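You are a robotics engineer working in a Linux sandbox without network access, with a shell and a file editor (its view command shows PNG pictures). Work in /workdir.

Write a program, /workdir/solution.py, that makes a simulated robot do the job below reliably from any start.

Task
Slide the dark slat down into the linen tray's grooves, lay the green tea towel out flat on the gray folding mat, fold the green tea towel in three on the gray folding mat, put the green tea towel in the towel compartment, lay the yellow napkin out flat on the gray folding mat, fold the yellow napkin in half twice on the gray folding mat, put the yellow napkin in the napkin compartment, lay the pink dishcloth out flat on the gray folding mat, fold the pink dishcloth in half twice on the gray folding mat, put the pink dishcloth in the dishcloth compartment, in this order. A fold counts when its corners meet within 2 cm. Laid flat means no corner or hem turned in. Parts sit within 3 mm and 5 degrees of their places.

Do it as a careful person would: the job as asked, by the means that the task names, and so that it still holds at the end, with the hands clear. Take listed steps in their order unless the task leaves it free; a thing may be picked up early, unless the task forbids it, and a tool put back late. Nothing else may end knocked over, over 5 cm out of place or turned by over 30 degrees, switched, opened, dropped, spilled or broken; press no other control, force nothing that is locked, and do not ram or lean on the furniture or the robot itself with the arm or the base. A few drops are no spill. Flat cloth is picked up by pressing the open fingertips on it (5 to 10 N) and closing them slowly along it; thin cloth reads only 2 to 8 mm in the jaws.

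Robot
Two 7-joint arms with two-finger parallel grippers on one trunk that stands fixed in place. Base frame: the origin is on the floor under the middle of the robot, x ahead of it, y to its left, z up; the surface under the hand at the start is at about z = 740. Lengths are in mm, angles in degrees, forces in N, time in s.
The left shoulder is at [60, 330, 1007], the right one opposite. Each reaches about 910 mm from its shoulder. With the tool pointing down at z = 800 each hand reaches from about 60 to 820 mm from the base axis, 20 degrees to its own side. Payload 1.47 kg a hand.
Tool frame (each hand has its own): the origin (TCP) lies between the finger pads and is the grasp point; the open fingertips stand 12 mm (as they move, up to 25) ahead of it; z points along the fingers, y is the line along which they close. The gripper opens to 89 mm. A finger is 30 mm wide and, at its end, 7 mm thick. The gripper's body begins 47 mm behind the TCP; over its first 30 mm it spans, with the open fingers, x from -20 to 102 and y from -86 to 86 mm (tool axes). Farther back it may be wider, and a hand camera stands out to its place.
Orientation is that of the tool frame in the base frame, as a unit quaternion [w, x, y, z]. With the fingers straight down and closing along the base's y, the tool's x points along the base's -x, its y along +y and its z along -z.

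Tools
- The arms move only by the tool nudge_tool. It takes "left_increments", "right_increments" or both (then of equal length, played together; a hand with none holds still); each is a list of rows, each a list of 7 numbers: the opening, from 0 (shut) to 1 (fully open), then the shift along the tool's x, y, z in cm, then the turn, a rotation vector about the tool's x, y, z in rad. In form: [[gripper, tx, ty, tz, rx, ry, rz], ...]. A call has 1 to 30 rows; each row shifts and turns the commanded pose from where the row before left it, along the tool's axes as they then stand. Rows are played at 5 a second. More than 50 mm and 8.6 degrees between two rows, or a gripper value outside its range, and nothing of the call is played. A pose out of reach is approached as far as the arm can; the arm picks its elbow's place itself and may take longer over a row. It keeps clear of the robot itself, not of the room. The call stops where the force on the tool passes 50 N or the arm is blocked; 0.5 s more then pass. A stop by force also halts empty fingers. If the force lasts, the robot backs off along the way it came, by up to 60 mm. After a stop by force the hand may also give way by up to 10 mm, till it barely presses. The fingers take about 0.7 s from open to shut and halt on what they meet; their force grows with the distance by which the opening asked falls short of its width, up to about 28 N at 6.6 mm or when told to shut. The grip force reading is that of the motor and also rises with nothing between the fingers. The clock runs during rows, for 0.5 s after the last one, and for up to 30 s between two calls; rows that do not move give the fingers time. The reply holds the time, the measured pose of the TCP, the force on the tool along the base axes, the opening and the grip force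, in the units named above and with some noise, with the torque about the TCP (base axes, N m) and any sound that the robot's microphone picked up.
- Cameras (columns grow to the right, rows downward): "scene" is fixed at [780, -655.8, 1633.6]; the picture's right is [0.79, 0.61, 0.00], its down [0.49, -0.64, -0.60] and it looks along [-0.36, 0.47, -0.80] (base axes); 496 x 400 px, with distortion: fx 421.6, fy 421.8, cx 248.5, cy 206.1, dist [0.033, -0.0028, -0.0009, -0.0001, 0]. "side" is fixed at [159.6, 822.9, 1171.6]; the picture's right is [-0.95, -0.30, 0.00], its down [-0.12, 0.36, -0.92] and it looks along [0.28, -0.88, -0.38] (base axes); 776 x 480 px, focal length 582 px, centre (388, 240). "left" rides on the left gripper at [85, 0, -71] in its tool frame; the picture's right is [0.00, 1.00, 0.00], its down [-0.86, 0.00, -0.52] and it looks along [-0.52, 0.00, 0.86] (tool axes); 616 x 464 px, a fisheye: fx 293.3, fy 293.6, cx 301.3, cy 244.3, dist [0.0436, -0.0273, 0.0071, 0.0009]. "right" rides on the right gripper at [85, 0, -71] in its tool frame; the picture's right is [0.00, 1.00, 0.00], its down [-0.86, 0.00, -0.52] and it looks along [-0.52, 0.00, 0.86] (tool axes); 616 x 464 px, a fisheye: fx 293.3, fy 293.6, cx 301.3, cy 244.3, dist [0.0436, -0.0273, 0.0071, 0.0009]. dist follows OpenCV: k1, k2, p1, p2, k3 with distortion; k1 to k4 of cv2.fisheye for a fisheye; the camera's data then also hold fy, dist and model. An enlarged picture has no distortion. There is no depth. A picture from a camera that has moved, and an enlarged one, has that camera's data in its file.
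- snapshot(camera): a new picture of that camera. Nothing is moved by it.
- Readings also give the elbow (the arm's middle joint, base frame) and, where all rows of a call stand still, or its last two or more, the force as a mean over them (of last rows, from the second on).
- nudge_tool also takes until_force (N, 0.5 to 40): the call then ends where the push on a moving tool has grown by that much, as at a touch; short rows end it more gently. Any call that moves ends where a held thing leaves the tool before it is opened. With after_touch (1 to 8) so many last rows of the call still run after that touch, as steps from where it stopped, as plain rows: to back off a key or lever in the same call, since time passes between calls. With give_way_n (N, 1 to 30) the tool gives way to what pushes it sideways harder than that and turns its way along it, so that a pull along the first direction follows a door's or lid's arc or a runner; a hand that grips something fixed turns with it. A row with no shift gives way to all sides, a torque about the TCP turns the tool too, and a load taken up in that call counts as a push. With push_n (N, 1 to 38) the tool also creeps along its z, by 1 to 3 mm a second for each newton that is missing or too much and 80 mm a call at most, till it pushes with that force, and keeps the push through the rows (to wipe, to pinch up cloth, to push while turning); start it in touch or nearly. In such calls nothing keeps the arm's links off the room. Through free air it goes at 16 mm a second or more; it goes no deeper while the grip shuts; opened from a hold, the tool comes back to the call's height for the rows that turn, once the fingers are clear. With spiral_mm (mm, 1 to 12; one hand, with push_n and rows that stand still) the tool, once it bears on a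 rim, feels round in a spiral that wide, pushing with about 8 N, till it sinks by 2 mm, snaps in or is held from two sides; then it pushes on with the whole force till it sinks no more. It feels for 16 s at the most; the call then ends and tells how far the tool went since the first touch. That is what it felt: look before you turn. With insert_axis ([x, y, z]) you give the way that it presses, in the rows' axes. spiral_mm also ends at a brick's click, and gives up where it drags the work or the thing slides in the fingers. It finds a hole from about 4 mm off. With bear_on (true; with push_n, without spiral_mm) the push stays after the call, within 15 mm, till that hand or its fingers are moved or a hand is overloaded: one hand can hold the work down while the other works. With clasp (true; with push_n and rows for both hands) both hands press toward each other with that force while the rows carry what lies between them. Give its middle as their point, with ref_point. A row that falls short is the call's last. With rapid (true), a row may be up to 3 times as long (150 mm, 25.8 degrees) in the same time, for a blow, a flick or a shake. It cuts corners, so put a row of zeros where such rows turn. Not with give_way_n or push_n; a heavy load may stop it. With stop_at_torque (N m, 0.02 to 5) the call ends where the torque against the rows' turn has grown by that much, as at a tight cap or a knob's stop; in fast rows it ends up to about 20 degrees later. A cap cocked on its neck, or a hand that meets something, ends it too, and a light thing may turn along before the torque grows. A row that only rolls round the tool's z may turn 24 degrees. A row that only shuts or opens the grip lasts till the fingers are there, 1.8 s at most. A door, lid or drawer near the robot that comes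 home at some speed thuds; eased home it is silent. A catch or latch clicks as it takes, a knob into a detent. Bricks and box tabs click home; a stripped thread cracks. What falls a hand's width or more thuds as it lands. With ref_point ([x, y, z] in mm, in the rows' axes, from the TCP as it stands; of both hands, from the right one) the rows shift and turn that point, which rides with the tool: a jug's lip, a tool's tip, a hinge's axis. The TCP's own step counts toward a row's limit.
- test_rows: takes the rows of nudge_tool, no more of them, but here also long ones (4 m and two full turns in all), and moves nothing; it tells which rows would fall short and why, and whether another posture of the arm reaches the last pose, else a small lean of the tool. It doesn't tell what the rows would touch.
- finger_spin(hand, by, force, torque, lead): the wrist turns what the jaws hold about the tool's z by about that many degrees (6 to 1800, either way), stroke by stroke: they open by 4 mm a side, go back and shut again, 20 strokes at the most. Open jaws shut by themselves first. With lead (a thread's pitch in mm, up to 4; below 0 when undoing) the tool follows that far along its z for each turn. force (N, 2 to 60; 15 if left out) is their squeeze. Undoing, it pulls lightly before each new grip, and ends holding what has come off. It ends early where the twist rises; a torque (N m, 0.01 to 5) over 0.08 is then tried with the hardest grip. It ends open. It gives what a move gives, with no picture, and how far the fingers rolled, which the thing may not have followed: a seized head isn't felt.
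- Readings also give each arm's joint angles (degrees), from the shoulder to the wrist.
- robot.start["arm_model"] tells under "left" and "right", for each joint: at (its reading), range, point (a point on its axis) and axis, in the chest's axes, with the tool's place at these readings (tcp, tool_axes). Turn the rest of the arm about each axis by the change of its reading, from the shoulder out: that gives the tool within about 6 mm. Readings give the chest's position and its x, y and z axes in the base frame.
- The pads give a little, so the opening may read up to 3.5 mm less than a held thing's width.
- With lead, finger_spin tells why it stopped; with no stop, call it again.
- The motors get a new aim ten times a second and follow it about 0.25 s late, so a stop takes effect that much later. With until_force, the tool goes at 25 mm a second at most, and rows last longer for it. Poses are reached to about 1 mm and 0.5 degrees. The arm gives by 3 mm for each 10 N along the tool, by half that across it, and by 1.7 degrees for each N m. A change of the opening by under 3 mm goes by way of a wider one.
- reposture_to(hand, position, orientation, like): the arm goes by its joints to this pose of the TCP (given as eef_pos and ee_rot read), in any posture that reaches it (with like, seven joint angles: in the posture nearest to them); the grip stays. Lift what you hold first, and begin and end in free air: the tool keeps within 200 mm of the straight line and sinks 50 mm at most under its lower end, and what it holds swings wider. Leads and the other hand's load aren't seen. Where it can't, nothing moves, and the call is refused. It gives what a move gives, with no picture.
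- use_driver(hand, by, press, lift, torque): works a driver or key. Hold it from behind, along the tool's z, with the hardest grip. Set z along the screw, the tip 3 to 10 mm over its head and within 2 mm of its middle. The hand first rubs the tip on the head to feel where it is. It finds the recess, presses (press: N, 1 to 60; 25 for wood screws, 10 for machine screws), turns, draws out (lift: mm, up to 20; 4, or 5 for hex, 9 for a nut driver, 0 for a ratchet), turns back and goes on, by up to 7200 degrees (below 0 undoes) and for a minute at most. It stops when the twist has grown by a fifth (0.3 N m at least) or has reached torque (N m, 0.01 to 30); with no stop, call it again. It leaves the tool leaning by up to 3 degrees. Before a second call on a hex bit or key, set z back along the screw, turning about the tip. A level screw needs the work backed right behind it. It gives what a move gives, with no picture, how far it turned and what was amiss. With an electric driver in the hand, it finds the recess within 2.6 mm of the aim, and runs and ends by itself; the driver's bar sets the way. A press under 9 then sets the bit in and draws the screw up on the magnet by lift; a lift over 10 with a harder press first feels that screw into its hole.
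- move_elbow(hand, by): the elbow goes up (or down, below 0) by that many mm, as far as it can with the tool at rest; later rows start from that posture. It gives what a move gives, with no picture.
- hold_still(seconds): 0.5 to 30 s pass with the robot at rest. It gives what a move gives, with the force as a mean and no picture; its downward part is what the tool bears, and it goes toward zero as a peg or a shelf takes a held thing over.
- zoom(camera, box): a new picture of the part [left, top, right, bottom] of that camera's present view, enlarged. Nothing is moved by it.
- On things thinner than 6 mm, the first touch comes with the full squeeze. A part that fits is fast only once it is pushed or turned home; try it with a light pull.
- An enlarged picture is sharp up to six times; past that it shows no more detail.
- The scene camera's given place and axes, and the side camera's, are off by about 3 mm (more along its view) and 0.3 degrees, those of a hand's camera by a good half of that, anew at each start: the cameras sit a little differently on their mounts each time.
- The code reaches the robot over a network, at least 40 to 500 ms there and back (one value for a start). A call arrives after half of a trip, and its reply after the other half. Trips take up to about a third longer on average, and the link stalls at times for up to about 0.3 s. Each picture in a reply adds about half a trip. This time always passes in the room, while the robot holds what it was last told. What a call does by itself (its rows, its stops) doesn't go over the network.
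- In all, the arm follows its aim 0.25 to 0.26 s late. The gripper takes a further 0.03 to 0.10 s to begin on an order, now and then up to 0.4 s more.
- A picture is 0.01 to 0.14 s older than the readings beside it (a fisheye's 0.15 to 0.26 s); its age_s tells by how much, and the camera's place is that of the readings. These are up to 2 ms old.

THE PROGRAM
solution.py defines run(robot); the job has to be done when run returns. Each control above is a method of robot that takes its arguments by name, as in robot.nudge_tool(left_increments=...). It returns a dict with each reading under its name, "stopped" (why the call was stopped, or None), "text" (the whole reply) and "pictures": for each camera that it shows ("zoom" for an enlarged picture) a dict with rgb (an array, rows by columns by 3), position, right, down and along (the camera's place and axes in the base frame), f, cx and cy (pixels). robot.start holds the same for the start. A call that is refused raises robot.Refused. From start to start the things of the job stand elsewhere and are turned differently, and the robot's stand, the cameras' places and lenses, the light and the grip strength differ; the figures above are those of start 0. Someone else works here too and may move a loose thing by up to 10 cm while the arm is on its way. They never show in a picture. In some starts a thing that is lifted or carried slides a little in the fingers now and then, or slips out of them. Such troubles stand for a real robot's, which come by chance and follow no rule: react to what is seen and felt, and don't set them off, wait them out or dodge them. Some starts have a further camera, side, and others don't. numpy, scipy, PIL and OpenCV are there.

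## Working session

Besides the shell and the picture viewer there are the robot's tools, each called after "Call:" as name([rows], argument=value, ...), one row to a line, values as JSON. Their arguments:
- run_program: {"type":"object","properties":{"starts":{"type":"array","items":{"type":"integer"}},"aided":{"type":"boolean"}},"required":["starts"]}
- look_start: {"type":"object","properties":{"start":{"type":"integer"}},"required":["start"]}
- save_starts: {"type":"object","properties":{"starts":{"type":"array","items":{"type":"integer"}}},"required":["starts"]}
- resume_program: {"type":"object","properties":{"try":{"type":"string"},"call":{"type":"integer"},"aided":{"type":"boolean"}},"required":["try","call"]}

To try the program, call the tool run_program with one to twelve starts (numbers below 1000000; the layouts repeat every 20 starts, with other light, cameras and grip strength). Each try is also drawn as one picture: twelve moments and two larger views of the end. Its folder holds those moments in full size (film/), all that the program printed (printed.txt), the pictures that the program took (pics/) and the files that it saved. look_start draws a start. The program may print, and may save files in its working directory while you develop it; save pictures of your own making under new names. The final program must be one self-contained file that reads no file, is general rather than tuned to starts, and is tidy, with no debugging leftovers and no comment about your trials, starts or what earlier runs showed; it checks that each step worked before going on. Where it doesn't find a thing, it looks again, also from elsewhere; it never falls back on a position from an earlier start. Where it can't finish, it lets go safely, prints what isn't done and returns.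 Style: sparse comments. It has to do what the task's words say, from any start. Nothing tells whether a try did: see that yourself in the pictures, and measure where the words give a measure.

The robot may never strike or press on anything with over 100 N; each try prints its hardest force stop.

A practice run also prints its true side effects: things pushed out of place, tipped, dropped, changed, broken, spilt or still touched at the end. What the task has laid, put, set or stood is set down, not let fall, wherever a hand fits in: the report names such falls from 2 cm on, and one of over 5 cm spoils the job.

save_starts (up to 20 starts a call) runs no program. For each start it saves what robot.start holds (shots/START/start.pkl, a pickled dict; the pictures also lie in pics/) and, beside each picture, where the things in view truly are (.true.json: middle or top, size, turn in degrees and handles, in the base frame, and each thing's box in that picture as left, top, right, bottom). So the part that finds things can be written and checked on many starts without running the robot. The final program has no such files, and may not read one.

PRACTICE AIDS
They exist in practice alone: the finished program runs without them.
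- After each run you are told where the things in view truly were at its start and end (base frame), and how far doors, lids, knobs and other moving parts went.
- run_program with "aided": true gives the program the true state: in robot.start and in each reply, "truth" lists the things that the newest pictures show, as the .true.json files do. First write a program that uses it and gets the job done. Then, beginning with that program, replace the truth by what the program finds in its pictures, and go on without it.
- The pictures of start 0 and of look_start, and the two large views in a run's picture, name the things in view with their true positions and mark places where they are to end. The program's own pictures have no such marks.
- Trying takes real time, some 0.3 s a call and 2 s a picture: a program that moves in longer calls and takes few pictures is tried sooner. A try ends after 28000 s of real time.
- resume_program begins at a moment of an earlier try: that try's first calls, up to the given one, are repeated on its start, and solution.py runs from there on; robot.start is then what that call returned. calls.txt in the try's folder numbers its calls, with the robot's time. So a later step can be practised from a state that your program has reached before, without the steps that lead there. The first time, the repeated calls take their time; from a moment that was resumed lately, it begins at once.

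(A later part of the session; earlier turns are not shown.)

```bash
cd /workdir; cat dev/p3_hold.py dev/p4_bench.py dev/p6_fingers.py dev/p8_run.py
```

```text
# Balls that enclose a hand: tool x, tool y, height above the fingertips, radius.
BULK = np.array([[0, 0, 85, 45], [0, 25, 105, 40], [0, -25, 105, 40], [0, 0, 150, 45],
                 [85, 0, 95, 22], [0, 0, 200, 52], [0, 0, 265, 55]], float)


def clearance(poses):
    left, right = (tcp + (BULK[:, :3] * [1, 1, -1] + [0, 0, TIP]) @ axes.T
                   for tcp, axes in (p.frame() for p in poses.values()))
    return (np.linalg.norm(left[:, None] - right, axis=2) - BULK[:, 3:] - BULK[:, 3]).min()


def sag(pose):
    """How much lower than their middle the leaning fingertips reach."""
    return 15.0 * abs(math.sin(math.radians(pose.lean @ heading(pose.yaw))))


def track(*stages):
    return {h: [stage[h] for stage in stages] for h in stages[0]}


def crossed(places):
    """Whether the nearer hand is so far on the other's side that the arms would meet."""
    return len(places) == 2 and any(
        SIDE[h] * p[1] < -190 and p[0] < places[OTHER[h]][0] + 40 and SIDE[h] * (p[1] - places[OTHER[h]][1]) < 130
        for h, p in places.items())


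class Hold:
    """One or two pinches on a line of a cloth; `way` is the bearing from the cloth's body toward that line."""

    def __init__(self, spots, way, ridges=None):
        self.spots, self.hands = spots, list(spots)
        self.centre = np.mean(list(spots.values()), axis=0)
        self.gap, self.line, self.base = 0.0, way + 90, {}
        if len(spots) == 2:
            self.gap = dist(*spots.values())
            self.line = 90 + wrap(bearing(spots["left"] - spots["right"]) - 90)
        self.flip = math.copysign(90, wrap(way - self.line))
        self.way = self.line + self.flip
        self.twist = {h: float(np.clip(wrap(ridges[h] - self.line, 180), -45, 45)) if ridges else 0.0 for h in spots}

    @classmethod
    def pairs(cls, spots, way, ridges=None):
        """Both ways to share two spots between the hands."""
        return [cls({h: spots[i] for h, i in zip(HANDS, order)}, way,
                    ridges and {h: ridges[i] for h, i in zip(HANDS, order)}) for order in ((0, 1), (1, 0))]

    def line_for(self, way):
        near = 90 if self.gap else self.line
        return near + wrap(way - self.flip - near)

    def places(self, centre, line, gap=None):
        half = heading(line) * (self.gap if gap is None else gap) / 2
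        return {h: centre + SIDE[h] * half for h in self.hands}

    def suit(self, goals, level=True):
        """Turns the hands so that the wrists can follow to the goals (centre, way); gives the strain of that."""
        stages = [(self.spots, self.line)]
        stages += [(self.places(centre, self.line_for(way)), self.line_for(way)) for centre, way in goals]
        if self.gap and any(abs(line - 90) > 110 or crossed(places) for places, line in stages):
            return math.inf
        turns = [[(max(abs(wrist_turn(h, places[h], line + base)) for places, line in stages), base)
                  for base in range(-720, 721, 180)] for h in self.hands]
        best = math.inf, None
        for choice in itertools.product(*(sorted(t)[:2] for t in turns)):
            self.base = {h: base for h, (_, base) in zip(self.hands, choice)}
            turn, poses = max(choice)[0], self.grips(44, level=level)
            if poses and turn < 160:
                strain = max(turn - 100, 0) ** 2 / 20 + turn / 20 + sum(np.linalg.norm(p.lean) for p in poses.values())
                best = min(best, (strain, self.base), key=lambda option: option[0])
        self.base = best[1]
        reach = max(dist(xy, SHOULDER[h][:2]) for places, _ in stages for h, xy in places.items())
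        return best[0] + 0.3 * max(reach - 700, 0) + 0.1 * abs(stages[-1][1] - self.line)

    def steer(self, start, end, way):
        """For one hand: of the turn toward that way, keeps as much as the wrist can make from start to end."""
        hand = self.hands[0]
        first, last = (wrist_turn(hand, xy, self.line_for(way) + self.base[hand]) for xy in (start, end))
        turn, room = (first + last) / 2, 145 - abs(last - first) / 2
        self.base[hand] += float(np.clip(wrap(turn), -room, room)) - turn

    def apart(self, poses, level):
        """Leans the hands away from each other till they are clear; None if that is not enough."""
        for tilt in range(0, 23, 2):
            out = {}
            for h, p in poses.items():
                ridge = heading(p.yaw - self.base[h])
                out[h] = reaching(h, p.but(lean=p.lean - SIDE[h] * ridge * tilt), ridge if level else None)
            if not self.gap or clearance(out) > 14:
                return out
        return None

    def grips(self, opening, lean=0.0, level=True):
        for share in (1.0, 0.6, 0.3, 0.0):
            poses = {h: Pose(*xy, MAT_Z, self.line + share * self.twist[h] + self.base[h],
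                             *(-lean * heading(self.way)), opening) for h, xy in self.spots.items()}
            if share and any(abs(wrist_turn(h, p.xy, p.yaw)) > 140 for h, p in poses.items()):
                continue
            poses = self.apart(poses, level)
            if poses:
                return poses
        return None

    def poses(self, centre, z, way, gap=None, lean=(0.0, 0.0), level=False):
        line = self.line_for(way)
        places = self.places(centre, line, gap)
        poses = self.apart({h: Pose(*xy, z, line + self.base[h], *lean) for h, xy in places.items()}, level)
        if not poses:
            raise Setback("the hands would meet")
        return poses


def easiest(holds, goals, level=True):
    """The hold that strains the arms least on the way to the goals."""
    strains = [hold.suit(goals, level) for hold in holds]
    if min(strains) == math.inf:
        raise Setback("the hands cannot reach round the cloth")
    return holds[int(np.argmin(strains))]


def rectangle(points, foot, size):
    """A level block over a patch of points, with its long side along its y and its x away from the robot."""
    centre, sides, angle = cv2.minAreaRect(points.astype(np.float32))
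    return Box.level(centre, foot, wrap(angle + 90 * (sides[0] > sides[1]), 180), size)


class Bench:
    """What the hand cameras have shown of the mat, the tray and the loose things."""
    GROOVE, DIVIDER = 169.0, -15.0  # along the tray from its middle, toward the end with the slat

    def __init__(self, rig):
        self.rig, self.white = rig, {}
        self.mat = self.tray = None
        self.slat_end, self.napkin_inner = 1, True
        self.plans = []

    def view(self, hand):
        picture = self.rig.snapshot(hand)
        if hand not in self.white:
            self.white[hand] = white_of(picture)
        return picture, clear_part(picture, self.rig.aim[hand].w), self.white[hand]

    @staticmethod
    def above(hand, xy, z=1040.0):
        """The pose that puts the hand's camera over a place."""
        return reaching(hand, Pose(xy[0] - 70, xy[1], z, SIDE[hand] * 180, 12, 0, FULL_OPEN))

    def parked(self, hand, out=0.0):
        return Pose(400, SIDE[hand] * (330 + out) - 40, 980, SIDE[hand] * 180, w=self.rig.aim[hand].w)

    def overview(self, attempt=0):
        """Looks at the whole bench with both hands, from other places at each attempt."""
        x, y = ((590, 190), (520, 300), (640, 150))[attempt % 3]
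        self.rig.travel({h: self.above(h, (x, SIDE[h] * y - 70)) for h in HANDS}, rest=1)
        views = [self.view(h) for h in HANDS]
        for h in HANDS:
            self.rig.tidy_arm(h)
        self.plans = [Plan(view, (550, -50), (620, 1200), 762, 2.0) for view in views]
        return views

    def survey(self):
        for attempt in range(3):
            views = self.overview(attempt)
            self.tray, self.mat = self.locate("tray", TRAY_SIZE), self.locate("mat", MAT_SIZE)
            if self.tray and self.mat:
                break
        else:
            raise Setback("the tray or the mat is not in sight")
        nearest = lambda at: min(views, key=lambda view: dist(view[0]["position"], at))
        ends = {end: self.tray.at(y=end * self.GROOVE) for end in (1, -1)}
        self.slat_end = max(ends, key=lambda end: self.ribs(nearest(ends[end]), self.tray, end)[1])
        inner, outer = (self.lettering(nearest(box.centre), box) for box in self.compartments()[1:])
        self.napkin_inner = inner > outer
        log("SURVEY", self.tray.xy.round(1), round(self.tray.yaw, 1), self.mat.xy.round(1), round(self.mat.yaw, 1), self.slat_end, round(inner, 1), round(outer, 1))  # DEV

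    def locate(self, name, size):
        patches = [patch for plan in self.plans for patch in plan.patches(name, 0.15 * size[0] * size[1])[:1]]
        for points in [np.vstack(patches), *patches] if patches else ():
            box, match = rectangle(points, TABLE_Z, size).fitted(self.plans, name, (8, 8, 0, 0, 0, 2), 3)
            if match > 0.8:
                return box
        return None

    def recheck_tray(self, view):
        """Follows the tray if the view shows that it was moved."""
        plan = Plan(view, self.tray.centre, (420, 940), 762, 2.0)
        tray, match = self.tray.fitted([plan], "tray", (8, 8, 0, 0, 0, 1))
        log("TRAY", (tray.xy - self.tray.xy).round(1), round(tray.yaw, 1), round(match, 2))  # DEV
        if match > 0.85 and np.abs(tray.corners() - self.tray.corners()).max() > 9:
            self.tray = tray

    def ribs(self, view, tray, end):
        """How far along the tray the groove in its far wall is, by the bright tops of its ribs, and how clearly."""
        wall = TRAY_SIZE[0] / 2 - WALL
        plan = Plan(view, tray.at(wall, end * self.GROOVE), (80, 80), RIM_Z, 0.5)
        along = end * self.GROOVE + np.arange(-28, 28.1, 0.25)
        offset = np.abs(np.arange(-15, 15.1, 0.25))
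        tops, sides = np.abs(offset - 8.3) < 1.9, (offset < 4.2) | (offset > 12.4)
        best = 0.0, end * self.GROOVE
        for inset in np.arange(0.5, 6, 0.5):
            strip = [[tray.at(wall - inset - k, y)[:2] for y in along] for k in (-1.5, 0, 1.5)]
            profile = np.log(plan.sample(plan.light, strip).mean(0) + 4)
            answer = np.convolve(profile, tops / tops.sum() - sides / sides.sum(), "valid")
            best = max(best, (answer.max(), along[60 + answer.argmax()]))
        return best[::-1]

    @staticmethod
    def lettering(view, box):
        """The height of the label in a compartment; the shorter word has the taller letters."""
        plan = Plan(view, box.centre, (240, 240), TRAY_FLOOR)
        cells = [[box.at(x, y)[:2] for y in range(-55, 56)] for x in range(-55, 56)]
        strokes = np.abs(np.diff(np.log(plan.sample(plan.light, cells) + 4), axis=1)).mean(1)
        strokes = np.maximum(strokes - np.median(strokes), 0)
        return strokes[strokes > 0.25 * strokes.max()].sum() / (strokes.max() + 1e-9)

    def compartments(self):
        """The long compartment, then the small ones from the inner to the outer."""
        end = TRAY_SIZE[1] / 2 - WALL / 2
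        walls = self.slat_end * np.array([-end, self.DIVIDER, self.GROOVE, end])
        return [Box.level(self.tray.at(y=(a + b) / 2)[:2], TRAY_FLOOR, self.tray.yaw,
                          (TRAY_SIZE[0] - 2 * WALL, abs(b - a) - WALL, RIM_Z - TRAY_FLOOR))
                for a, b in zip(walls, walls[1:])]

    def compartment(self, name):
        return self.compartments()[0 if name == "green" else 1 if (name == "yellow") == self.napkin_inner else 2]

    def floor(self, xy):
        if self.tray.covers(xy, -WALL):
            return TRAY_FLOOR
        return MAT_Z if self.mat.covers(xy, 10) else TABLE_Z

    def in_wall(self, pose):
        """Whether the fingers at this pose would stand in a wall of the tray."""
        tcp, axes = pose.frame()
        points = tcp + np.array([(x, side * (pose.w / 2 + 8 + 0.45 * back), TIP - back) for x in (-15, 0, 15)
                                 for side in np.linspace(-1, 1, 13) for back in (0, 18, 36)]) @ axes.T
        inside = np.any([box.covers(points[:, :2], -3) for box in self.compartments()], axis=0)
        return bool((self.tray.covers(points[:, :2], 3) & ~inside & (points[:, 2] < RIM_Z + 2)).any())

    def overlap(self, pose):
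        """How far the lowered fingers of a hand that is outside the tray reach over its near wall."""
        x, y = self.tray.local(pose.xy)
        if abs(y) > TRAY_SIZE[1] / 2 + 25 or self.tray.covers(pose.xy, -WALL):
            return -1.0
        ridge = np.abs(heading(pose.yaw - self.tray.yaw))
        behind = -40 * np.tan(np.radians(pose.lean)) @ heading(self.tray.yaw)
        return x + max(behind, 0) + ridge @ [15, pose.w / 2 + 12] + TRAY_SIZE[0] / 2 + 5

    def off_tray(self, poses):
        return {h: p.but(xy=p.xy - heading(self.tray.yaw) * max(self.overlap(p), 0)) for h, p in poses.items()}


class Fingers:
    """Ways to take hold of cloth on the bench and to let go of it."""

    def __init__(self, bench):
        self.bench, self.rig = bench, bench.rig

    def lowered(self, pose, cloth):
        return pose.but(z=self.bench.floor(pose.xy) + tip_lead(pose.w) + sag(pose) + cloth)

    def press(self, low, force, hover=True):
        """Sets the fingertips down; gives the poses at which they press with that force."""
        rig = self.rig
        if hover:
            for h in set(HANDS) - set(low):
                if dist(rig.aim[h][:3], self.bench.parked(h)[:3]) > 130:
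                    rig.travel({h: self.bench.parked(h)})
            rig.travel({h: p.but(up=90) for h, p in low.items()})
        rig.go({h: [p.but(up=12), p.but(up=-0.5)] for h, p in low.items()}, step=[45, 6], rest=2)
        for _ in range(4):
            light = [h for h in low if rig.force(h)[2] < 2]
            if not light:
                break
            rig.go({h: rig.aim[h].but(up=-2 * (h in light)) for h in low}, rest=2)
        log("PRESS", [(h, round(rig.force(h)[2], 1)) for h in low])  # DEV
        return {h: rig.aim[h].but(up=0.3 * (rig.force(h)[2] - force)) for h in low}

    def pinch(self, grips, layers=1, push=None):
        """Gathers the cloth into a ridge; with `push`, one finger stays put and the other shoves the edge to it."""
        rig, steps = self.rig, 4 if push is None else 5
        low = {h: self.lowered(p, (layers + 1) / 2) for h, p in self.bench.off_tray(grips).items()}

        def closing(p, k):
            shut, last = min(k / steps, 1), k > steps
            shift = heading(p.yaw) * 1.5 * (k % 2) if push is None else push * (p.w / 2 * shut + 1.2 * last)
            return p.but(xy=p.xy + shift, w=p.w * (1 - (k - 1) / steps),
                         up=tip_lead(p.w * (1 - shut)) - tip_lead(p.w) + 0.8 * last)

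        for attempt in range(2):
            down = self.press(low, 9, hover=not attempt)
            rig.go({h: [closing(p, k) for k in range(1, steps + 2)] for h, p in down.items()}, rest=1)
            log("PINCH", [(h, rig.width(h)) for h in low])  # DEV
            low = {h: p.but(w=p.w + 10) for h, p in low.items() if rig.width(h) < 0.7}
            if not low:
                return
            rig.go({h: p.but(up=12) for h, p in low.items()}, rest=1)
        raise Setback("the fingers closed on nothing")

    def check(self, hands):
        if min(self.rig.width(h) for h in hands) < 0.6:
            raise Setback("the cloth slipped out")

    def smooth_open(self, hands, way, opening, layers=1):
        """Presses the ridge down and opens, so that the front finger strokes the cloth out that way."""
        rig, ahead = self.rig, heading(way)
        down = {h: self.lowered(rig.aim[h], layers - 1) for h in hands}
        rig.go(down, step=5, rest=2)
        paths = {}
        for h, p in down.items():
            p = p.but(up=0.3 * (rig.force(h)[2] - 6))
            end = p.but(xy=p.xy + ahead * (opening / 2 + 1.5), w=opening, up=tip_lead(opening))
            paths[h] = [p.but(xy=p.xy + ahead * opening * k / 10, w=opening * (k - 1) / 5, up=tip_lead(opening * k / 5))
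                        for k in range(1, 6)] + [end, end.but(up=15), end.but(up=80)]
        rig.go(paths)

    def tip_over(self, hands, way, layers):
        """Opens just above the cloth and moves on, so that the ridge falls that way and becomes the crease."""
        strokes = (2, 0, 12), (8, 0, 24), (20, 0, 24), (36, 2, 24), (39, 20, 24), (36, 80, 24)
        down = {h: self.lowered(self.rig.aim[h], 3 + 1.5 * layers) for h in hands}
        self.rig.go({h: [p.but(xy=p.xy + heading(way) * on, up=up, w=w) for on, up, w in strokes]
                     for h, p in down.items()})

    def slide(self, grips, shifts):
        """Draws the cloth along under the pressing fingertips."""
        down = self.press({h: self.lowered(p, 2.0) for h, p in self.bench.off_tray(grips).items()}, 6)
        ends = self.bench.off_tray({h: p.but(xy=p.xy + shifts[h]) for h, p in down.items()})
        self.rig.go({h: [down[h], p, p.but(up=12), p.but(up=80)] for h, p in ends.items()}, step=[9, 16, 15, 45])


NAMES = {"green": "green tea towel", "yellow": "yellow napkin", "pink": "pink dishcloth"}
SAVED, VAR, DEV_LIMIT = [], {}, 640  # DEV


def run(robot):
    rng = np.random.default_rng(int(abs(robot.start["left_eef_pos"][0] * 10 + robot.start["pictures"]["left"]["position"][1] * 100)))  # DEV
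    VAR.update(o=int(rng.choice([36, 44])), so=int(rng.choice([44, 52])), to=int(rng.choice([36, 44])), lead=int(rng.choice([14, 35]))); log("VAR", VAR)  # DEV
    VAR["drop"] = float(rng.uniform(0.1, 1)) * (rng.random() < 0.0); log(VAR["drop"])  # DEV
    rig = Rig(robot)
    bench = Bench(rig)
    jobs = [("sliding the slat into the grooves", Slat(bench).install)]
    jobs += [("folding and putting away the " + NAMES[name], lambda name=name: Cloth(bench, name).put_away())
             for name in CLOTHS]
    try:
        bench.survey()
        while jobs and jobs[0][1]():
            print(round(rig.last["time_s"]), "done", jobs[0][0][-12:])  # DEV
            jobs.pop(0)
    except (Setback, robot.Refused) as e:
        print("Stopped:", e)
    rig.move({h: [p.but(w=max(p.w, 40), up=2), p.but(w=max(p.w, 40), z=max(p.z, 900)), bench.parked(h).but(w=FULL_OPEN)]
              for h, p in rig.aim.items()})
    jobs = jobs[:1]  # DEV
    for what, _ in jobs:
        print("Not done:", what)
```

```bash
cd /workdir; cat dev/p7_cloth.py
```

```text
class Cloth:
    """One cloth's way from its heap over the mat into its compartment."""
    RIDGE = 44.0  # cloth gathered for a crease

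    def __init__(self, bench, name):
        self.bench, self.rig, self.mat, self.name = bench, bench.rig, bench.mat, name
        self.fingers = Fingers(bench)
        self.length, self.width = CLOTHS[name]
        self.oblong = self.length > self.width
        self.place = None  # where to look for it
        self.led = None  # bearing of the hem that led in the last lay; it tends to roll under
        self.area_to_beat = 0.0

    def put_away(self):
        """Works till the cloth lies folded in its compartment; every step is checked and redone if need be."""
        steps = [self.fold_in_three, self.stow] if self.oblong else [self.halve, self.quarter, self.stow]
        done = None
        for _ in range(40):
            try:
                shape = self.look()
                done = next((n for n in ((0,) if done is None else (done + 1, done, 0))
                             if (self.is_stowed(shape) if n == len(steps) else self.is_folded(shape, n))), None)
                log("STATE", self.name, done, round(self.rig.last["time_s"]))  # DEV
                if done == len(steps):
                    self.save("STOWED")  # DEV
                    return True
                if self.rig.last["time_s"] > DEV_LIMIT: break  # DEV
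                if done is not None: self.close_up(shape)  # DEV
                (self.flatten if done is None else steps[done])(shape)
            except Setback as e:
                log("SETBACK", e); print(round(self.rig.last["time_s"]), self.name, str(e)[:70])  # DEV
                self.put_down()
        return False

    def look(self):
        bench, rig = self.bench, self.rig
        for attempt in range(4):
            if self.place is None:
                bench.overview(attempt)
                masks = [(plan.cloth_mask(self.name), plan) for plan in bench.plans]
                mask, plan = max(masks, key=lambda m: m[0].sum())
                if not mask.any():
                    continue
                self.place = plan.place(ndimage.center_of_mass(mask))
            hand = "left" if self.place[1] > 60 else "right"
            rig.travel({hand: bench.above(hand, self.place), OTHER[hand]: bench.parked(OTHER[hand])}, rest=1)
            view = bench.view(hand)
            for h in HANDS:
                rig.tidy_arm(h)
            plan = Plan(view, self.place + [30, 0], (460, 680), MAT_Z + 2)
            mask = plan.cloth_mask(self.name)
            self.shot = plan, hand, view[0]  # DEV
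            if not mask.any():
                self.place = None
                continue
            shape = Shape(plan, mask)
            log("LOOK", self.name, "area", shape.area, shape.whole, shape.quad.lengths.round(), "misfit %.1f" % shape.quad.misfit, shape.quad.centre.round(), "yaw %.0f" % wrap(bearing(shape.quad.sides[0]), 90))  # DEV
            if shape.whole and dist(shape.centre, self.place) < 190 or attempt > 1:
                bench.recheck_tray(view)
                return shape
            self.place = shape.centre
        raise Setback("the cloth is not in sight")

    def excess(self, shape, length, width):
        """By how much the outline's four sides are longer than they should be."""
        sides = shape.quad.lengths
        return np.roll(sides, int(sides[0] + sides[2] < sides[1] + sides[3])) - sorted((length, width))[::-1] * 2

    def is_flat(self, shape):
        excess = self.excess(shape, self.length, self.width)
        scale = np.clip(max(excess[::2].mean(), excess[1::2].mean()), -3, 4)
        return shape.quad.misfit < 7.5 and excess.min() > scale - 8 and excess.max() < 15

    def off_mat(self, shape):
        return (np.abs(self.mat.local(shape.quad.corners)) - np.array(MAT_SIZE[:2]) / 2).max(0)

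    def folded_size(self, folds):
        if self.oblong:
            return self.length / 3, self.width
        return self.length / 2, self.width / folds

    def is_folded(self, shape, folds):
        """Layers that miss each other make the outline larger than a true fold's."""
        if not folds:
            return self.is_flat(shape) and self.off_mat(shape).max() < 10
        excess = self.excess(shape, *self.folded_size(folds))
        return shape.quad.misfit < 12 and excess.min() > -14 and excess.max() < (14 if self.oblong else 10)

    def is_stowed(self, shape):
        excess = self.excess(shape, *self.folded_size(2))
        return shape.quad.misfit < 14 and excess.min() > -19 and excess.max() < 17 \
            and self.bench.compartment(self.name).covers(shape.line, 4).all()

    def put_down(self):
        """Lays on the mat whatever still hangs from a hand, and frees the hands."""
        rig = self.rig
        self.led = None
        holding = [h for h in HANDS if rig.aim[h].w < 1 and rig.width(h) > 0.6 and rig.aim[h].z > RIM_Z + 15]
        try:
            if holding:
                return self.trail_from(max(holding, key=lambda h: rig.aim[h].x))
        except Setback:
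            for h in holding:
                rig.move({h: rig.aim[h].but(xy=self.mat.xy, z=MAT_Z + 60)} if rig.width(h) > 0.6 else {h: rig.aim[h]})
        rig.move({h: [p.but(w=40, up=3), p.but(w=40, z=max(p.z, 900))] for h, p in rig.aim.items()})

    # Laying flat

    def flatten(self, shape):
        self.place = self.mat.xy
        if self.is_flat(shape):
            axis = int(np.argmax(self.off_mat(shape)))
            offset = self.mat.local(shape.quad.centre)[axis]
            return self.pull(shape, self.mat.yaw + 90 * axis + 180 * (offset > 0), max(abs(offset), 8))
        if self.led is not None and shape.area > max(0.8 * self.length * self.width, self.area_to_beat):
            far = min(self.room_ahead(shape, self.led + 180), 80)
            if far > 22:
                self.area_to_beat = shape.area + 600
                return self.pull(shape, self.led + 180, far)
        pair = self.best_pair(shape) if self.mat.covers(shape.centre, 20) else None
        self.led, self.area_to_beat = None, 0.0
        self.lay_by_pair(*pair) if pair else self.drag(shape)

    def room_ahead(self, shape, way):
        ahead = heading(way)
        front = ((shape.quad.corners - self.mat.xy) @ ahead).max()
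        room = np.abs(ahead @ self.mat.axes[:2, :2]) @ MAT_SIZE[:2] / 2 + 16 - front
        if ahead @ self.bench.tray.axes[:2, 0] > 0.7:
            room = min(room, -self.bench.tray.local(shape.quad.corners)[:, 0].max() - TRAY_SIZE[0] / 2 - 5)
        return room

    def pull(self, shape, way, far):
        """Slides the cloth by the side that faces that way, which unrolls a hem that lies under the other side."""
        c = shape.quad.facing(way)
        along = unit(c[1] - c[0])
        ahead = -perp(along)
        spots = [c[0] + (c[1] - c[0]) * share - ahead * 20 for share in (0.11, 0.89)]
        self.save("pull %d" % far, spots)  # DEV
        hold = easiest(Hold.pairs(spots, bearing(ahead)), [(np.mean(spots, axis=0) + ahead * far, bearing(ahead))], False)
        aside = np.clip((self.mat.xy - shape.quad.centre) @ along, -0.25 * far, 0.25 * far)
        turn = np.clip(math.radians(wrap(way - bearing(ahead))), -(0.3 * far + 8) / hold.gap, (0.3 * far + 8) / hold.gap)
        self.fingers.slide(hold.grips(8, level=False), {h: ahead * far + along * aside + turn * perp(xy - hold.centre)
                                                        for h, xy in hold.spots.items()})

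    def finger_room(self, shape, pose):
        """How far the open fingers stay from everything but this cloth."""
        ridge = heading(pose.yaw)
        prints = np.array([pose.xy + ridge * a + perp(ridge) * b * (pose.w / 2 + 8)
                           for a in (-15, 0, 15) for b in (-1, 0, 1)])
        if self.bench.tray.covers(pose.xy):
            return 10.0 if any(box.covers(prints, -7).all() for box in self.bench.compartments()) else -50.0
        return min(shape.plan.sample(shape.room, prints).min(), 5 - self.bench.overlap(pose))

    def drag(self, shape):
        """Picks the cloth up by its best corner and trails it onto the mat."""
        spots = [(0.25 + t.squareness, t.at + t.inward * 26, -t.inward) for t in shape.tips]
        for i in range(0, len(shape.line), 40):
            out = -perp(unit(shape.line[(i + 12) % len(shape.line)] - shape.line[i - 12]))
            spots.append((0.0, shape.line[i] - out * 28, out))
        options = []
        for (worth, spot, out), hand in itertools.product(spots, HANDS):
            hold = Hold({hand: spot}, bearing(out))
            strain = hold.suit([])
            if strain < math.inf and self.mat.local(spot)[0] > -155:
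                crowded = max(8 - self.finger_room(shape, hold.grips(36)[hand]), 0)
                options.append((worth - strain / 100 - crowded / 8 + SIDE[hand] * (spot[1] - self.mat.xy[1]) / 2000, hold))
        if not options:
            raise Setback("the cloth is out of reach")
        hold = max(options, key=lambda option: option[0])[1]
        self.save("drag", hold.spots.values())  # DEV
        self.fingers.pinch(hold.grips(36))
        self.rig.go(hold.poses(hold.centre, MAT_Z + 0.6 * math.hypot(self.length, self.width), hold.way))
        self.trail(hold)

    def trail_from(self, hand):
        """Lets go with the other hand and trails the cloth with this one."""
        rig, other = self.rig, OTHER[hand]
        rig.go({other: rig.aim[other].but(w=40, up=3)}, rest=2)
        rig.travel({other: self.bench.parked(other, 190).but(up=70)})
        hold = Hold({hand: rig.aim[hand].xy}, self.mat.yaw - 90 * SIDE[hand])
        hold.base[hand] = rig.aim[hand].yaw - hold.line
        self.trail(hold)

    def trail(self, hold):
        hand = hold.hands[0]
        way, hang = self.mat.yaw - 90 * SIDE[hand], math.hypot(self.length, self.width) - 30
        end = self.mat.xy + heading(way) * min(hang / 2 - 15, 205)
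        start = end - heading(way) * (hang + (10 if self.oblong else 50))
        hold.steer(start, end, way)
        self.place = self.mat.xy
        self.rig.travel({OTHER[hand]: self.bench.parked(OTHER[hand], 150)})
        self.lay(hold, start, end, way, hang)
        self.fingers.smooth_open([hand], way, 44)

    def pair_options(self, shape):
        """Pairs of pinches that are likely to lie on one hem: worth, spots, ridges, outward bearing, whether sure."""
        line, count = shape.line, len(shape.line)
        spot = lambda tip, k, margin: tip.at + tip.edges[k] * 20 + perp(tip.edges[k]) * (1 - 2 * k) * margin
        for a in (t for t in shape.tips if t.squareness > 0.3):
            for k, turn in enumerate((1, -1)):
                run = min(a.runs[k] - 40, int(self.length) - 20)
                if run >= 130:
                    i = a.index + turn * run
                    hem = unit(line[(i + turn * 12) % count] - line[(i - turn * 12) % count])
                    yield (a.squareness * (0.8 + 0.7 * run / self.width),
                           [spot(a, k, 25), line[i % count] + perp(hem) * turn * 25],
                           [bearing(a.edges[k]), bearing(hem)], bearing(-perp(a.edges[k]) * turn), False)
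            for b in shape.tips:
                if not (130 < dist(a.at, b.at) < 1.1 * self.length and 0.25 < b.squareness <= a.squareness):
                    continue
                chord = unit(b.at - a.at)
                ka, kb = int(np.argmax(np.dot(a.edges, chord))), int(np.argmin(np.dot(b.edges, chord)))
                turn = 1 - 2 * ka
                run, out = (b.index - a.index) * turn % count, -perp(chord) * turn
                bulge = np.abs((shape.span(a.index, a.index + run * turn) - a.at) @ out).max()
                fit = math.exp(-(min(abs(run / self.length - 1), abs(run / self.width - 1)) / 0.1) ** 2 - (bulge / 25) ** 2)
                between = any(t.squareness > 0.5 and 0 < (t.index - a.index) * turn % count < run for t in shape.tips)
                worth, sure = math.sqrt(a.squareness * b.squareness) * (1.7 + 2 * fit - 0.9 * between), fit > 0.5
                if sure and self.led is not None and heading(self.led) @ out > -0.7:
                    worth -= 0.9
                yield (worth, [spot(a, ka, 20 if sure else 25), spot(b, kb, 20 if sure else 25)],
                       [bearing(a.edges[ka]), bearing(b.edges[kb])], bearing(out), sure)

    def best_pair(self, shape):
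        best, choice = 0.4, None
        for worth, spots, ridges, out, sure in sorted(self.pair_options(shape), key=lambda option: -option[0])[:6]:
            if worth < best or self.mat.local(spots)[:, 0].min() < -153:
                continue
            for turn, order in itertools.product((-90, 90, None), (0, 1)):
                hold = Hold.pairs(spots, out, ridges)[order]
                across = self.mat.yaw + 90 + hold.flip
                if (turn is None) != (hold.gap > 290) and (self.oblong or turn is not None):
                    continue
                way = across if turn is None else self.mat.yaw + turn
                ways = {way, across} if self.oblong else {way}
                strain = hold.suit([(centre, w) for w in ways for centre in self.course(hold, w, 40)])
                value = worth - (strain + (0 if self.oblong or turn else 25)) / 100
                if value > best and min(self.finger_room(shape, p) for p in hold.grips(35).values()) > -9:
                    best, choice = value, (hold, way, sure)
        if choice: self.save("%.1f %d %s" % (best, choice[1], choice[2]), choice[0].spots.values())  # DEV
        return choice

    def course(self, hold, way, front):
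        """Where the held line starts and ends when the cloth is laid that way, leaving room to pull it back."""
        turn, half = wrap(way - self.mat.yaw), MAT_SIZE[0] / 2
        if abs(turn) < 45:
            return self.mat.at(-half - 51, 25)[:2], self.mat.at(half - 45, 25)[:2]
        if abs(turn) > 135:
            return self.mat.at(half + 39, 35)[:2], self.mat.at(-half + 14, 35)[:2]
        end = self.mat.at(min(0, half - 20 - hold.gap / 2))[:2] + heading(way) * (self.length / 2 - front + 30)
        return end - heading(way) * (self.length - front + 45), end

    def stretch(self, hold, centre, z, way, limit):
        """Moves the hands apart till the cloth between them is taut; tells whether it is."""
        taut = self.rig.move(hold.poses(centre, z, way, gap=max(limit, hold.gap + 20)), step=6, until_force=2.5)
        hold.gap = dist(self.rig.aim["left"].xy, self.rig.aim["right"].xy) - 3
        log("STRETCH", round(hold.gap), bool(taut), self.rig.width("left"), self.rig.width("right"))  # DEV
        self.fingers.check(HANDS)
        return bool(taut)

    def lay_by_pair(self, hold, way, sure):
        """Lifts the cloth by two points, stretches it and draws it over the mat."""
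        rig, diagonal = self.rig, math.hypot(self.length, self.width)
        opening, margin = (32, 20) if sure else (38, 25)
        self.fingers.pinch(hold.grips(opening))
        z, across = MAT_Z + 0.8 * self.width, self.mat.yaw + 90 + hold.flip
        centre = self.mat.at(-6, np.clip(self.mat.local(hold.centre)[1], -50, 80))[:2]
        facing = way if not self.oblong else across if abs(hold.line - 90) <= 60 else hold.way
        rig.go(track(hold.poses(hold.centre, MAT_Z + 70, hold.way), hold.poses(centre, z, facing, gap=hold.gap - 4)))
        self.fingers.check(HANDS)
        wide = self.oblong and facing == across
        if not self.stretch(hold, centre, z, facing, diagonal if wide else 300) and self.oblong and not wide:
            rig.go(hold.poses(self.mat.xy, z + 50, across))
            self.stretch(hold, self.mat.xy, z + 50, across, diagonal)
        if hold.gap > 280 and not self.oblong:
            hand = "left" if rig.aim["left"].x > rig.aim["right"].x - 50 else "right"
            rig.go(hold.poses(centre, MAT_Z + 330, facing, gap=200))
            return self.trail_from(hand)
        way = across if hold.gap > 290 else way
        front = margin + opening / 2
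        self.lay(hold, *self.course(hold, way, front), way, (self.width if way == across else self.length) - front + 3)
        self.fingers.smooth_open(HANDS, way, opening + 4)
        self.led = way

    def lay(self, hold, start, end, way, hang):
        """Draws hanging cloth down onto the mat, its low end first."""
        ahead, turn = heading(way), abs(wrap(way - self.mat.yaw))
        at = lambda centre, height, **how: hold.poses(centre, MAT_Z + height, way, **how)
        if turn < 45:
            first, second = at(start, hang + 25, lean=-25 * ahead), at(start, hang - 45, lean=-25 * ahead)
        elif turn > 135:
            first, second = at(start, hang + 60), at(start + ahead * 15, hang - 10)
        else:
            first, second = at(start, hang + 22), at(start + ahead * 70, hang - 30)
        self.rig.go(first, rest=1)
        self.fingers.check(hold.hands)
        last = {h: p.but(up=sag(p)) for h, p in at(end, 7, level=True).items()}
        self.rig.go(track(second, at(end - ahead * 35, 30), last), step=[35, 40, 20])

    # Folding and stowing

    def crease_hold(self, shape, way, share, goals):
        """Two pinches on the line across the cloth that lies that share of it from its back."""
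        c = shape.quad.facing(way)
        a, b = c[3] + (c[0] - c[3]) * share, c[2] + (c[1] - c[2]) * share
        along = unit(b - a)
        self.save("crease", [a, b])  # DEV
        return easiest(Hold.pairs([a + along * 20, b - along * 20], bearing(-perp(along))), goals)

    def fold_in_three(self, shape):
        """Carries the line a third from the back to the front edge; the cloth falls into three layers."""
        way = self.mat.yaw + 90
        c = shape.quad.facing(way)
        front, third = (c[0] + c[1]) / 2, (dist(c[0], c[3]) + dist(c[1], c[2])) / 6
        hold = self.crease_hold(shape, way, 0.339, [(front, way)])
        ahead, rise = heading(hold.way), third - self.RIDGE / 2
        crease = hold.centre + ahead * third
        at = lambda centre, height: hold.poses(centre, MAT_Z + height, hold.way)
        self.fingers.pinch(hold.grips(self.RIDGE))
        self.rig.go(track(at(hold.centre + ahead * 25, 60), at(crease - ahead * 20, rise + 12),
                          at(crease + ahead * 10, rise + 12)), rest=1)
        self.fingers.check(HANDS)
        self.rig.go(track(at(crease + ahead * rise * 0.5, rise * 0.8), at(crease + ahead * rise * 0.85, rise * 0.4),
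                          at(front - ahead * (self.RIDGE / 2 + 4), 8)), step=25)
        self.fingers.tip_over(HANDS, hold.way, 3)

    def halve(self, shape):
        """Lifts the cloth by its middle line, so that the halves hang together, and lays it down again."""
        way, hang = self.mat.yaw - 90, (self.length - self.RIDGE) / 2
        end = self.mat.xy + heading(way) * (hang - self.length / 4)
        start = end - heading(way) * (hang + 60)
        hold = self.crease_hold(shape, way, 0.5, [(start, way), (end, way)])
        self.fingers.pinch(hold.grips(self.RIDGE))
        self.rig.go(hold.poses(hold.centre, MAT_Z + self.length / 2, hold.way))
        self.lay(hold, start, end, way, hang)
        self.fingers.tip_over(HANDS, way, 2)

    def take_edge(self, shape, side, hand, overlap, layers, goal):
        """Pinches all layers at the middle of a side and lifts them; gives the hold and how far the cloth hangs."""
        edge, out, length = shape.edge(side)
        opening = overlap + 6
        hold = easiest([Hold({hand: edge - out * (overlap - opening / 2)}, bearing(out))], [goal])
        self.save("edge %d" % overlap, hold.spots.values())  # DEV
        self.fingers.pinch(hold.grips(opening, 2 + 0.8 * layers), layers, -out)
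        hang = length - overlap
        self.rig.go(hold.poses(hold.centre - out * hang * 0.75, MAT_Z + hang * 0.8 + 20, hold.way))
        return hold, hang

    def quarter(self, shape):
        """Hangs the strip from one end, lays its lower half down backward and brings the held end over it."""
        way, overlap = self.mat.yaw - 90, VAR["o"]
        ahead = heading(way)
        hold, hang = self.take_edge(shape, self.mat.yaw + 180, "right", overlap, 2, (self.mat.xy, way))
        at = lambda centre, height: hold.poses(centre, MAT_Z + height, way)
        free_end = self.mat.xy + ahead * (hang + overlap) / 4
        back, end = free_end - ahead * (hang - 3), free_end - ahead * overlap
        self.rig.go(at(free_end + ahead * 60, hang + 20), rest=1)
        self.fingers.check(hold.hands)
        self.rig.go(track(at(free_end - ahead * 35, hang - 35), at(back + ahead * 25, 35), at(back, 22)), step=[35, 40, 20])
        radius = dist(back, end) / 2
        self.rig.go(track(*[at((back + end) / 2 - ahead * radius * math.cos(t), 22 - 13 * t / math.pi + radius * math.sin(t))
                            for t in np.linspace(0.4, math.pi, 8)]))
        self.fingers.smooth_open(hold.hands, way, overlap + 4, 3)

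    def stow(self, shape):
        box = self.bench.compartment(self.name)
        hand = "left" if box.xy[1] > 60 else "right"
        if self.oblong:
            side, way, overlap, layers, lead = self.mat.yaw + 180, box.yaw - 90 * self.bench.slat_end, VAR["to"], 3, 40
        else:
            side, way, overlap, layers, lead = self.mat.yaw + 90, box.yaw, VAR["so"], 4, VAR["lead"]
        ahead = heading(way)
        hold, hang = self.take_edge(shape, side, hand, overlap, layers, (box.xy, way))
        at = lambda centre, height: hold.poses(centre, TRAY_FLOOR + height, way)
        end = box.xy + ahead * (hang - overlap) / 2
        start = end - ahead * (hang + lead)
        self.rig.go(track(hold.poses(self.rig.aim[hand].xy, TRAY_FLOOR + hang + 70, hold.way), at(start, hang + 70)), rest=1)
        self.fingers.check([hand])
        self.place = box.xy
        self.rig.go(track(at(start + ahead * lead * 0.45, hang + 6), at(end - ahead * 30, 45), at(end, 10)), step=25)
        self.fingers.smooth_open([hand], way, overlap, layers)

    def save(self, text, spots=()):  # DEV
        plan = self.shot[0]; im = np.clip(plan.rgb, 0, 255).astype(np.uint8)[:, :, ::-1].copy()  # DEV
        for q in spots: cv2.circle(im, tuple(int(v) for v in plan.cell(q)[::-1]), 7, (0, 0, 255), 2)  # DEV
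        cv2.putText(im, "%d %s" % (len(SAVED), text), (5, 50), 0, 1.4, (255, 0, 0), 3)  # DEV
        cv2.imwrite("top%02d.jpg" % len(SAVED), im); log("SAVE", len(SAVED), text); SAVED.append(text)  # DEV
        if text == "STOWED": self.close_up(None)  # DEV

    def close_up(self, shape):  # DEV
        if shape is not None and shape.area > 0.6 * self.length * self.width: return  # DEV
        if shape is not None and not self.oblong and shape.area > 0.35 * self.length * self.width: return  # DEV
        at = self.place if shape is None else shape.centre; u, v = project(self.shot[2], [*at, 745]); r = 125 if self.oblong else 85  # DEV
        z = self.rig.robot.zoom(camera=self.shot[1], box=[int(max(u - r, 0)), int(max(v - r, 0)), int(u + r), int(v + r)])["pictures"]["zoom"]  # DEV
        cv2.imwrite("near%02d_%s.jpg" % (len(SAVED), "end" if shape is None else "fold"), z["rgb"][:, :, ::-1])  # DEV
```

```bash
cd /workdir; cat dev/lib.py dev/tops.py dev/mont.py dev/t.py; ls runs | tail -40; ls runs/016_start30 runs/016_start30/pics | head -120
```

```text
import os,sys,json,glob,pickle
sys.path.insert(0,'/workdir/dev')
os.chdir('/tmp')
src=''.join(open(f).read() for f in sorted(glob.glob('/workdir/dev/p[0-9]_*.py')))
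exec(compile(src,'all','exec'))
os.chdir('/workdir')
from cam import load, ortho
from mont import montage
np.set_printoptions(precision=2,suppress=True,linewidth=200)
def draw(shape,crop=None,scale=1.0):
    p=shape.plan; im=np.clip(p.rgb,0,255).astype(np.uint8)[:,:,::-1].copy()
    im=(255*(im/255)**.8).astype(np.uint8)
    im[~p.seen]//=2
    P=lambda q:tuple(int(round(v)) for v in p.cell(q)[::-1])
    for q in shape.line[::3]: im[P(q)[1]%im.shape[0],P(q)[0]%im.shape[1]]=(255,0,255)
    for t in shape.tips:
        cv2.circle(im,P(t.at),3,(0,0,255),1); cv2.putText(im,'%d'%t.angle,P(t.at-t.inward*14),0,0.4,(255,255,0),1)
    return im
def show(plan,name,boxes=()):
    l=plan.likeness(name); im=np.clip(plan.rgb,0,255).astype(np.uint8)[:,:,::-1].copy(); g=cv2.cvtColor((l*127+128).astype(np.uint8),cv2.COLOR_GRAY2BGR)
    for b in boxes:
        c=plan.cell(plan.shadow(b.corners()))[:,::-1]
        for i,j in EDGES:
            for x in (im,g): cv2.line(x,tuple((c[i]*16).astype(int).tolist()),tuple((c[j]*16).astype(int).tolist()),(0,0,255),1,cv2.LINE_AA,4)
    return np.vstack([im,g])
def hs(ims):
    H=max(i.shape[0] for i in ims); return np.hstack([np.pad(i,((0,H-i.shape[0]),(0,4),(0,0))) for i in ims])
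import sys,glob,cv2,numpy as np
# usage: tops.py run width starts...
run,w=sys.argv[1],int(sys.argv[2]); rows=[]
for s in sys.argv[3:]:
    fs=sorted(glob.glob(f'/workdir/runs/{run}_start{s}/top*.jpg'))
    ims=[cv2.imread(f) for f in fs]; ims=[cv2.resize(i[10:400],(w,int(w*390/680)),interpolation=cv2.INTER_AREA) for i in ims]
    if ims: cv2.putText(ims[0],s,(5,ims[0].shape[0]-8),0,0.7,(0,0,255),2); rows+=[np.hstack(ims[k:k+1900//w]) for k in range(0,len(ims),1900//w)]
W=max(r.shape[1] for r in rows)
cv2.imwrite('/tmp/o.png',np.vstack([np.pad(r,((0,2),(0,W-r.shape[1]),(0,0))) for r in rows]))
import sys,glob,cv2,numpy as np,os
def montage(fs,cols=3,w=600,out='/tmp/o.png'):
    ims=[]
    for f in fs:
        im=cv2.imread(f) if isinstance(f,str) else f
        h=int(w*0.76); s=min(w/im.shape[1],h/im.shape[0])
        im=cv2.resize(im,None,fx=s,fy=s,interpolation=cv2.INTER_AREA if s<1 else cv2.INTER_CUBIC)
        c=np.zeros((h,w,3),np.uint8); c[:im.shape[0],:im.shape[1]]=im[:h,:w]
        if isinstance(f,str): cv2.putText(c,os.path.basename(f)[:-4],(4,14),0,0.5,(0,255,255),1)
        ims.append(c)
    while len(ims)%cols: ims.append(np.zeros_like(ims[0]))
    cv2.imwrite(out,np.vstack([np.hstack(ims[i:i+cols]) for i in range(0,len(ims),cols)]))
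if __name__=='__main__':
    cols,w=int(sys.argv[1]),int(sys.argv[2])
    montage([f for f in sys.argv[3:] if not os.path.basename(f).startswith('000_')],cols,w)
import sys,os,glob,traceback; sys.path.insert(0,'/workdir/dev'); os.makedirs('/tmp/mk',exist_ok=True); os.chdir('/tmp/mk')
from mock import *
src=''.join(open(f).read() for f in sorted(glob.glob('/workdir/dev/p[0-9]_*.py')))
Mock.zoom=lambda s,camera,box:{'pictures':{'zoom':{'rgb':np.zeros((4,4,3),np.uint8)}}}
a,b=int(sys.argv[1]),int(sys.argv[2])
for idx in range(a,b):
    rng=np.random.default_rng(idx)
    name='GYK'[idx%3]; n={'G':'green','Y':'yellow','K':'pink'}[name]
    heap={'G':rect((374,-418),110,170,10),'Y':rect((387,293),120,170,30),'K':rect((540,346),80,170,0)}[name]
    def blob():
        k=rng.integers(3,8); t=np.sort(rng.uniform(0,6.28,k)); r=rng.uniform(70,190,k)
        return np.c_[400+rng.normal(0,25)+0.75*r*np.cos(t),-70+rng.normal(0,40)+r*np.sin(t)]
    cone=[[[390,-250],[310,0],[480,120],[500,-40]] if idx%2 else rect((400,-70),240,200,25*idx)]
    if idx>=6: cone+=[blob() for _ in range(3)]
    c=np.array([400,-70])+(rng.normal(0,8,2) if idx>=6 else 0); y=rng.normal(0,4)
    L={'Y':260,'K':256}.get(name)
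    seq=[heap]+cone+([rect(c,250,416,y),rect(c,270,416,y),rect((400,-70),270,416,2),rect((400,60),270,140),rect((652,-314),140,270)] if name=='G' else [rect(c,L,235,y),rect(c,L,L,y),rect((400,-70),L,L,3),rect((400,-70),L,130,0),rect((400,-70),130,130),rect((652,-53 if name=='Y' else 131),130,130)])
    g={}; exec(src,g); m=Mock(idx%20,[[(n,p)] for p in seq]); m.t=31
    def survey(self): self.tray=g['Box'].level((652,-130),740,0,g['TRAY_SIZE']); self.mat=g['Box'].level((401,-70),740,0,g['MAT_SIZE'])
    g['Bench'].survey=survey; g['Bench'].recheck_tray=lambda s,v:None; g['Slat'].install=lambda s:True
    g['CLOTHS']={n:g['CLOTHS'][n]}
    oplan=g['Rig'].plan
    def plan(self,*a):
        c=oplan(self,*a)
        for h,ps in c.items():
            j=max(abs(g['wrist_turn'](h,p.xy,p.yaw)) for p in ps[1:]); st=max(g['stretch_of'](h,p) for p in ps[1:])
            if j>160 or st>645: print('  LIMIT',idx,h,round(j),round(st),np.round(ps[-1]),[f.name for f in traceback.extract_stack()[-6:-2]])
        return c
    g['Rig'].plan=plan
    try: g['run'](m)
    except Exception: traceback.print_exc(limit=-3)
    print('==',idx,n,round(m.t),m.k,len(seq),g['SAVED'])
012_start0
012_start1
012_start10
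012_start11
012_start2
012_start3
012_start4
012_start5
012_start6
012_start7
012_start8
012_start9
013_start20
013_start21
013_start22
013_start23
013_start24
013_start25
013_start26
013_start27
013_start28
013_start29
014_start22
014_start23
014_start26
014_start29
014_start30
014_start31
014_start32
014_start33
016_start30
016_start34
016_start35
016_start36
016_start37
016_start38
016_start39
016_start40
016_start41
016_start42
runs/016_start30:
calls.txt
film
film.png
log.txt
pics
printed.txt
solution.py
top00.jpg
top01.jpg
top02.jpg
top03.jpg
top04.jpg
top05.jpg
top06.jpg
top07.jpg
top08.jpg
top09.jpg
top10.jpg
top11.jpg
top12.jpg
top13.jpg
top14.jpg
top15.jpg
top16.jpg
top17.jpg
top18.jpg
top19.jpg
top20.jpg
top21.jpg
top22.jpg
top23.jpg
top24.jpg
top25.jpg
top26.jpg

runs/016_start30/pics:
000_left.json
000_left.png
000_right.json
000_right.png
000_scene.json
000_scene.png
000_side.json
000_side.png
002_left.json
002_left.png
003_right.json
003_right.png
006_right.json
006_right.png
008_right.json
008_right.png
011_right.json
011_right.png
018_right.json
018_right.png
021_left.json
021_left.png
023_left.json
023_left.png
038_left.json
038_left.png
042_left.json
042_left.png
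043_right.json
043_right.png
045_right.json
045_right.png
061_right.json
061_right.png
077_right.json
077_right.png
092_right.json
092_right.png
107_right.json
107_right.png
121_right.json
121_right.png
137_right.json
137_right.png
150_right.json
150_right.png
165_right.json
165_right.png
177_right.json
177_right.png
191_right.json
191_right.png
204_right.json
204_right.png
218_right.json
218_right.png
225_right.json
225_right.png
240_right.json
240_right.png
247_right.json
247_right.png
260_right.json
260_right.png
271_right.json
271_right.png
277_right.json
277_right.png
285_right.json
285_right.png
297_right.json
297_right.png
305_right.json
305_right.png
313_right.json
313_right.png
326_right.json
326_right.png
332_right.json
332_right.png
345_right.json
345_right.png
357_right.json
```

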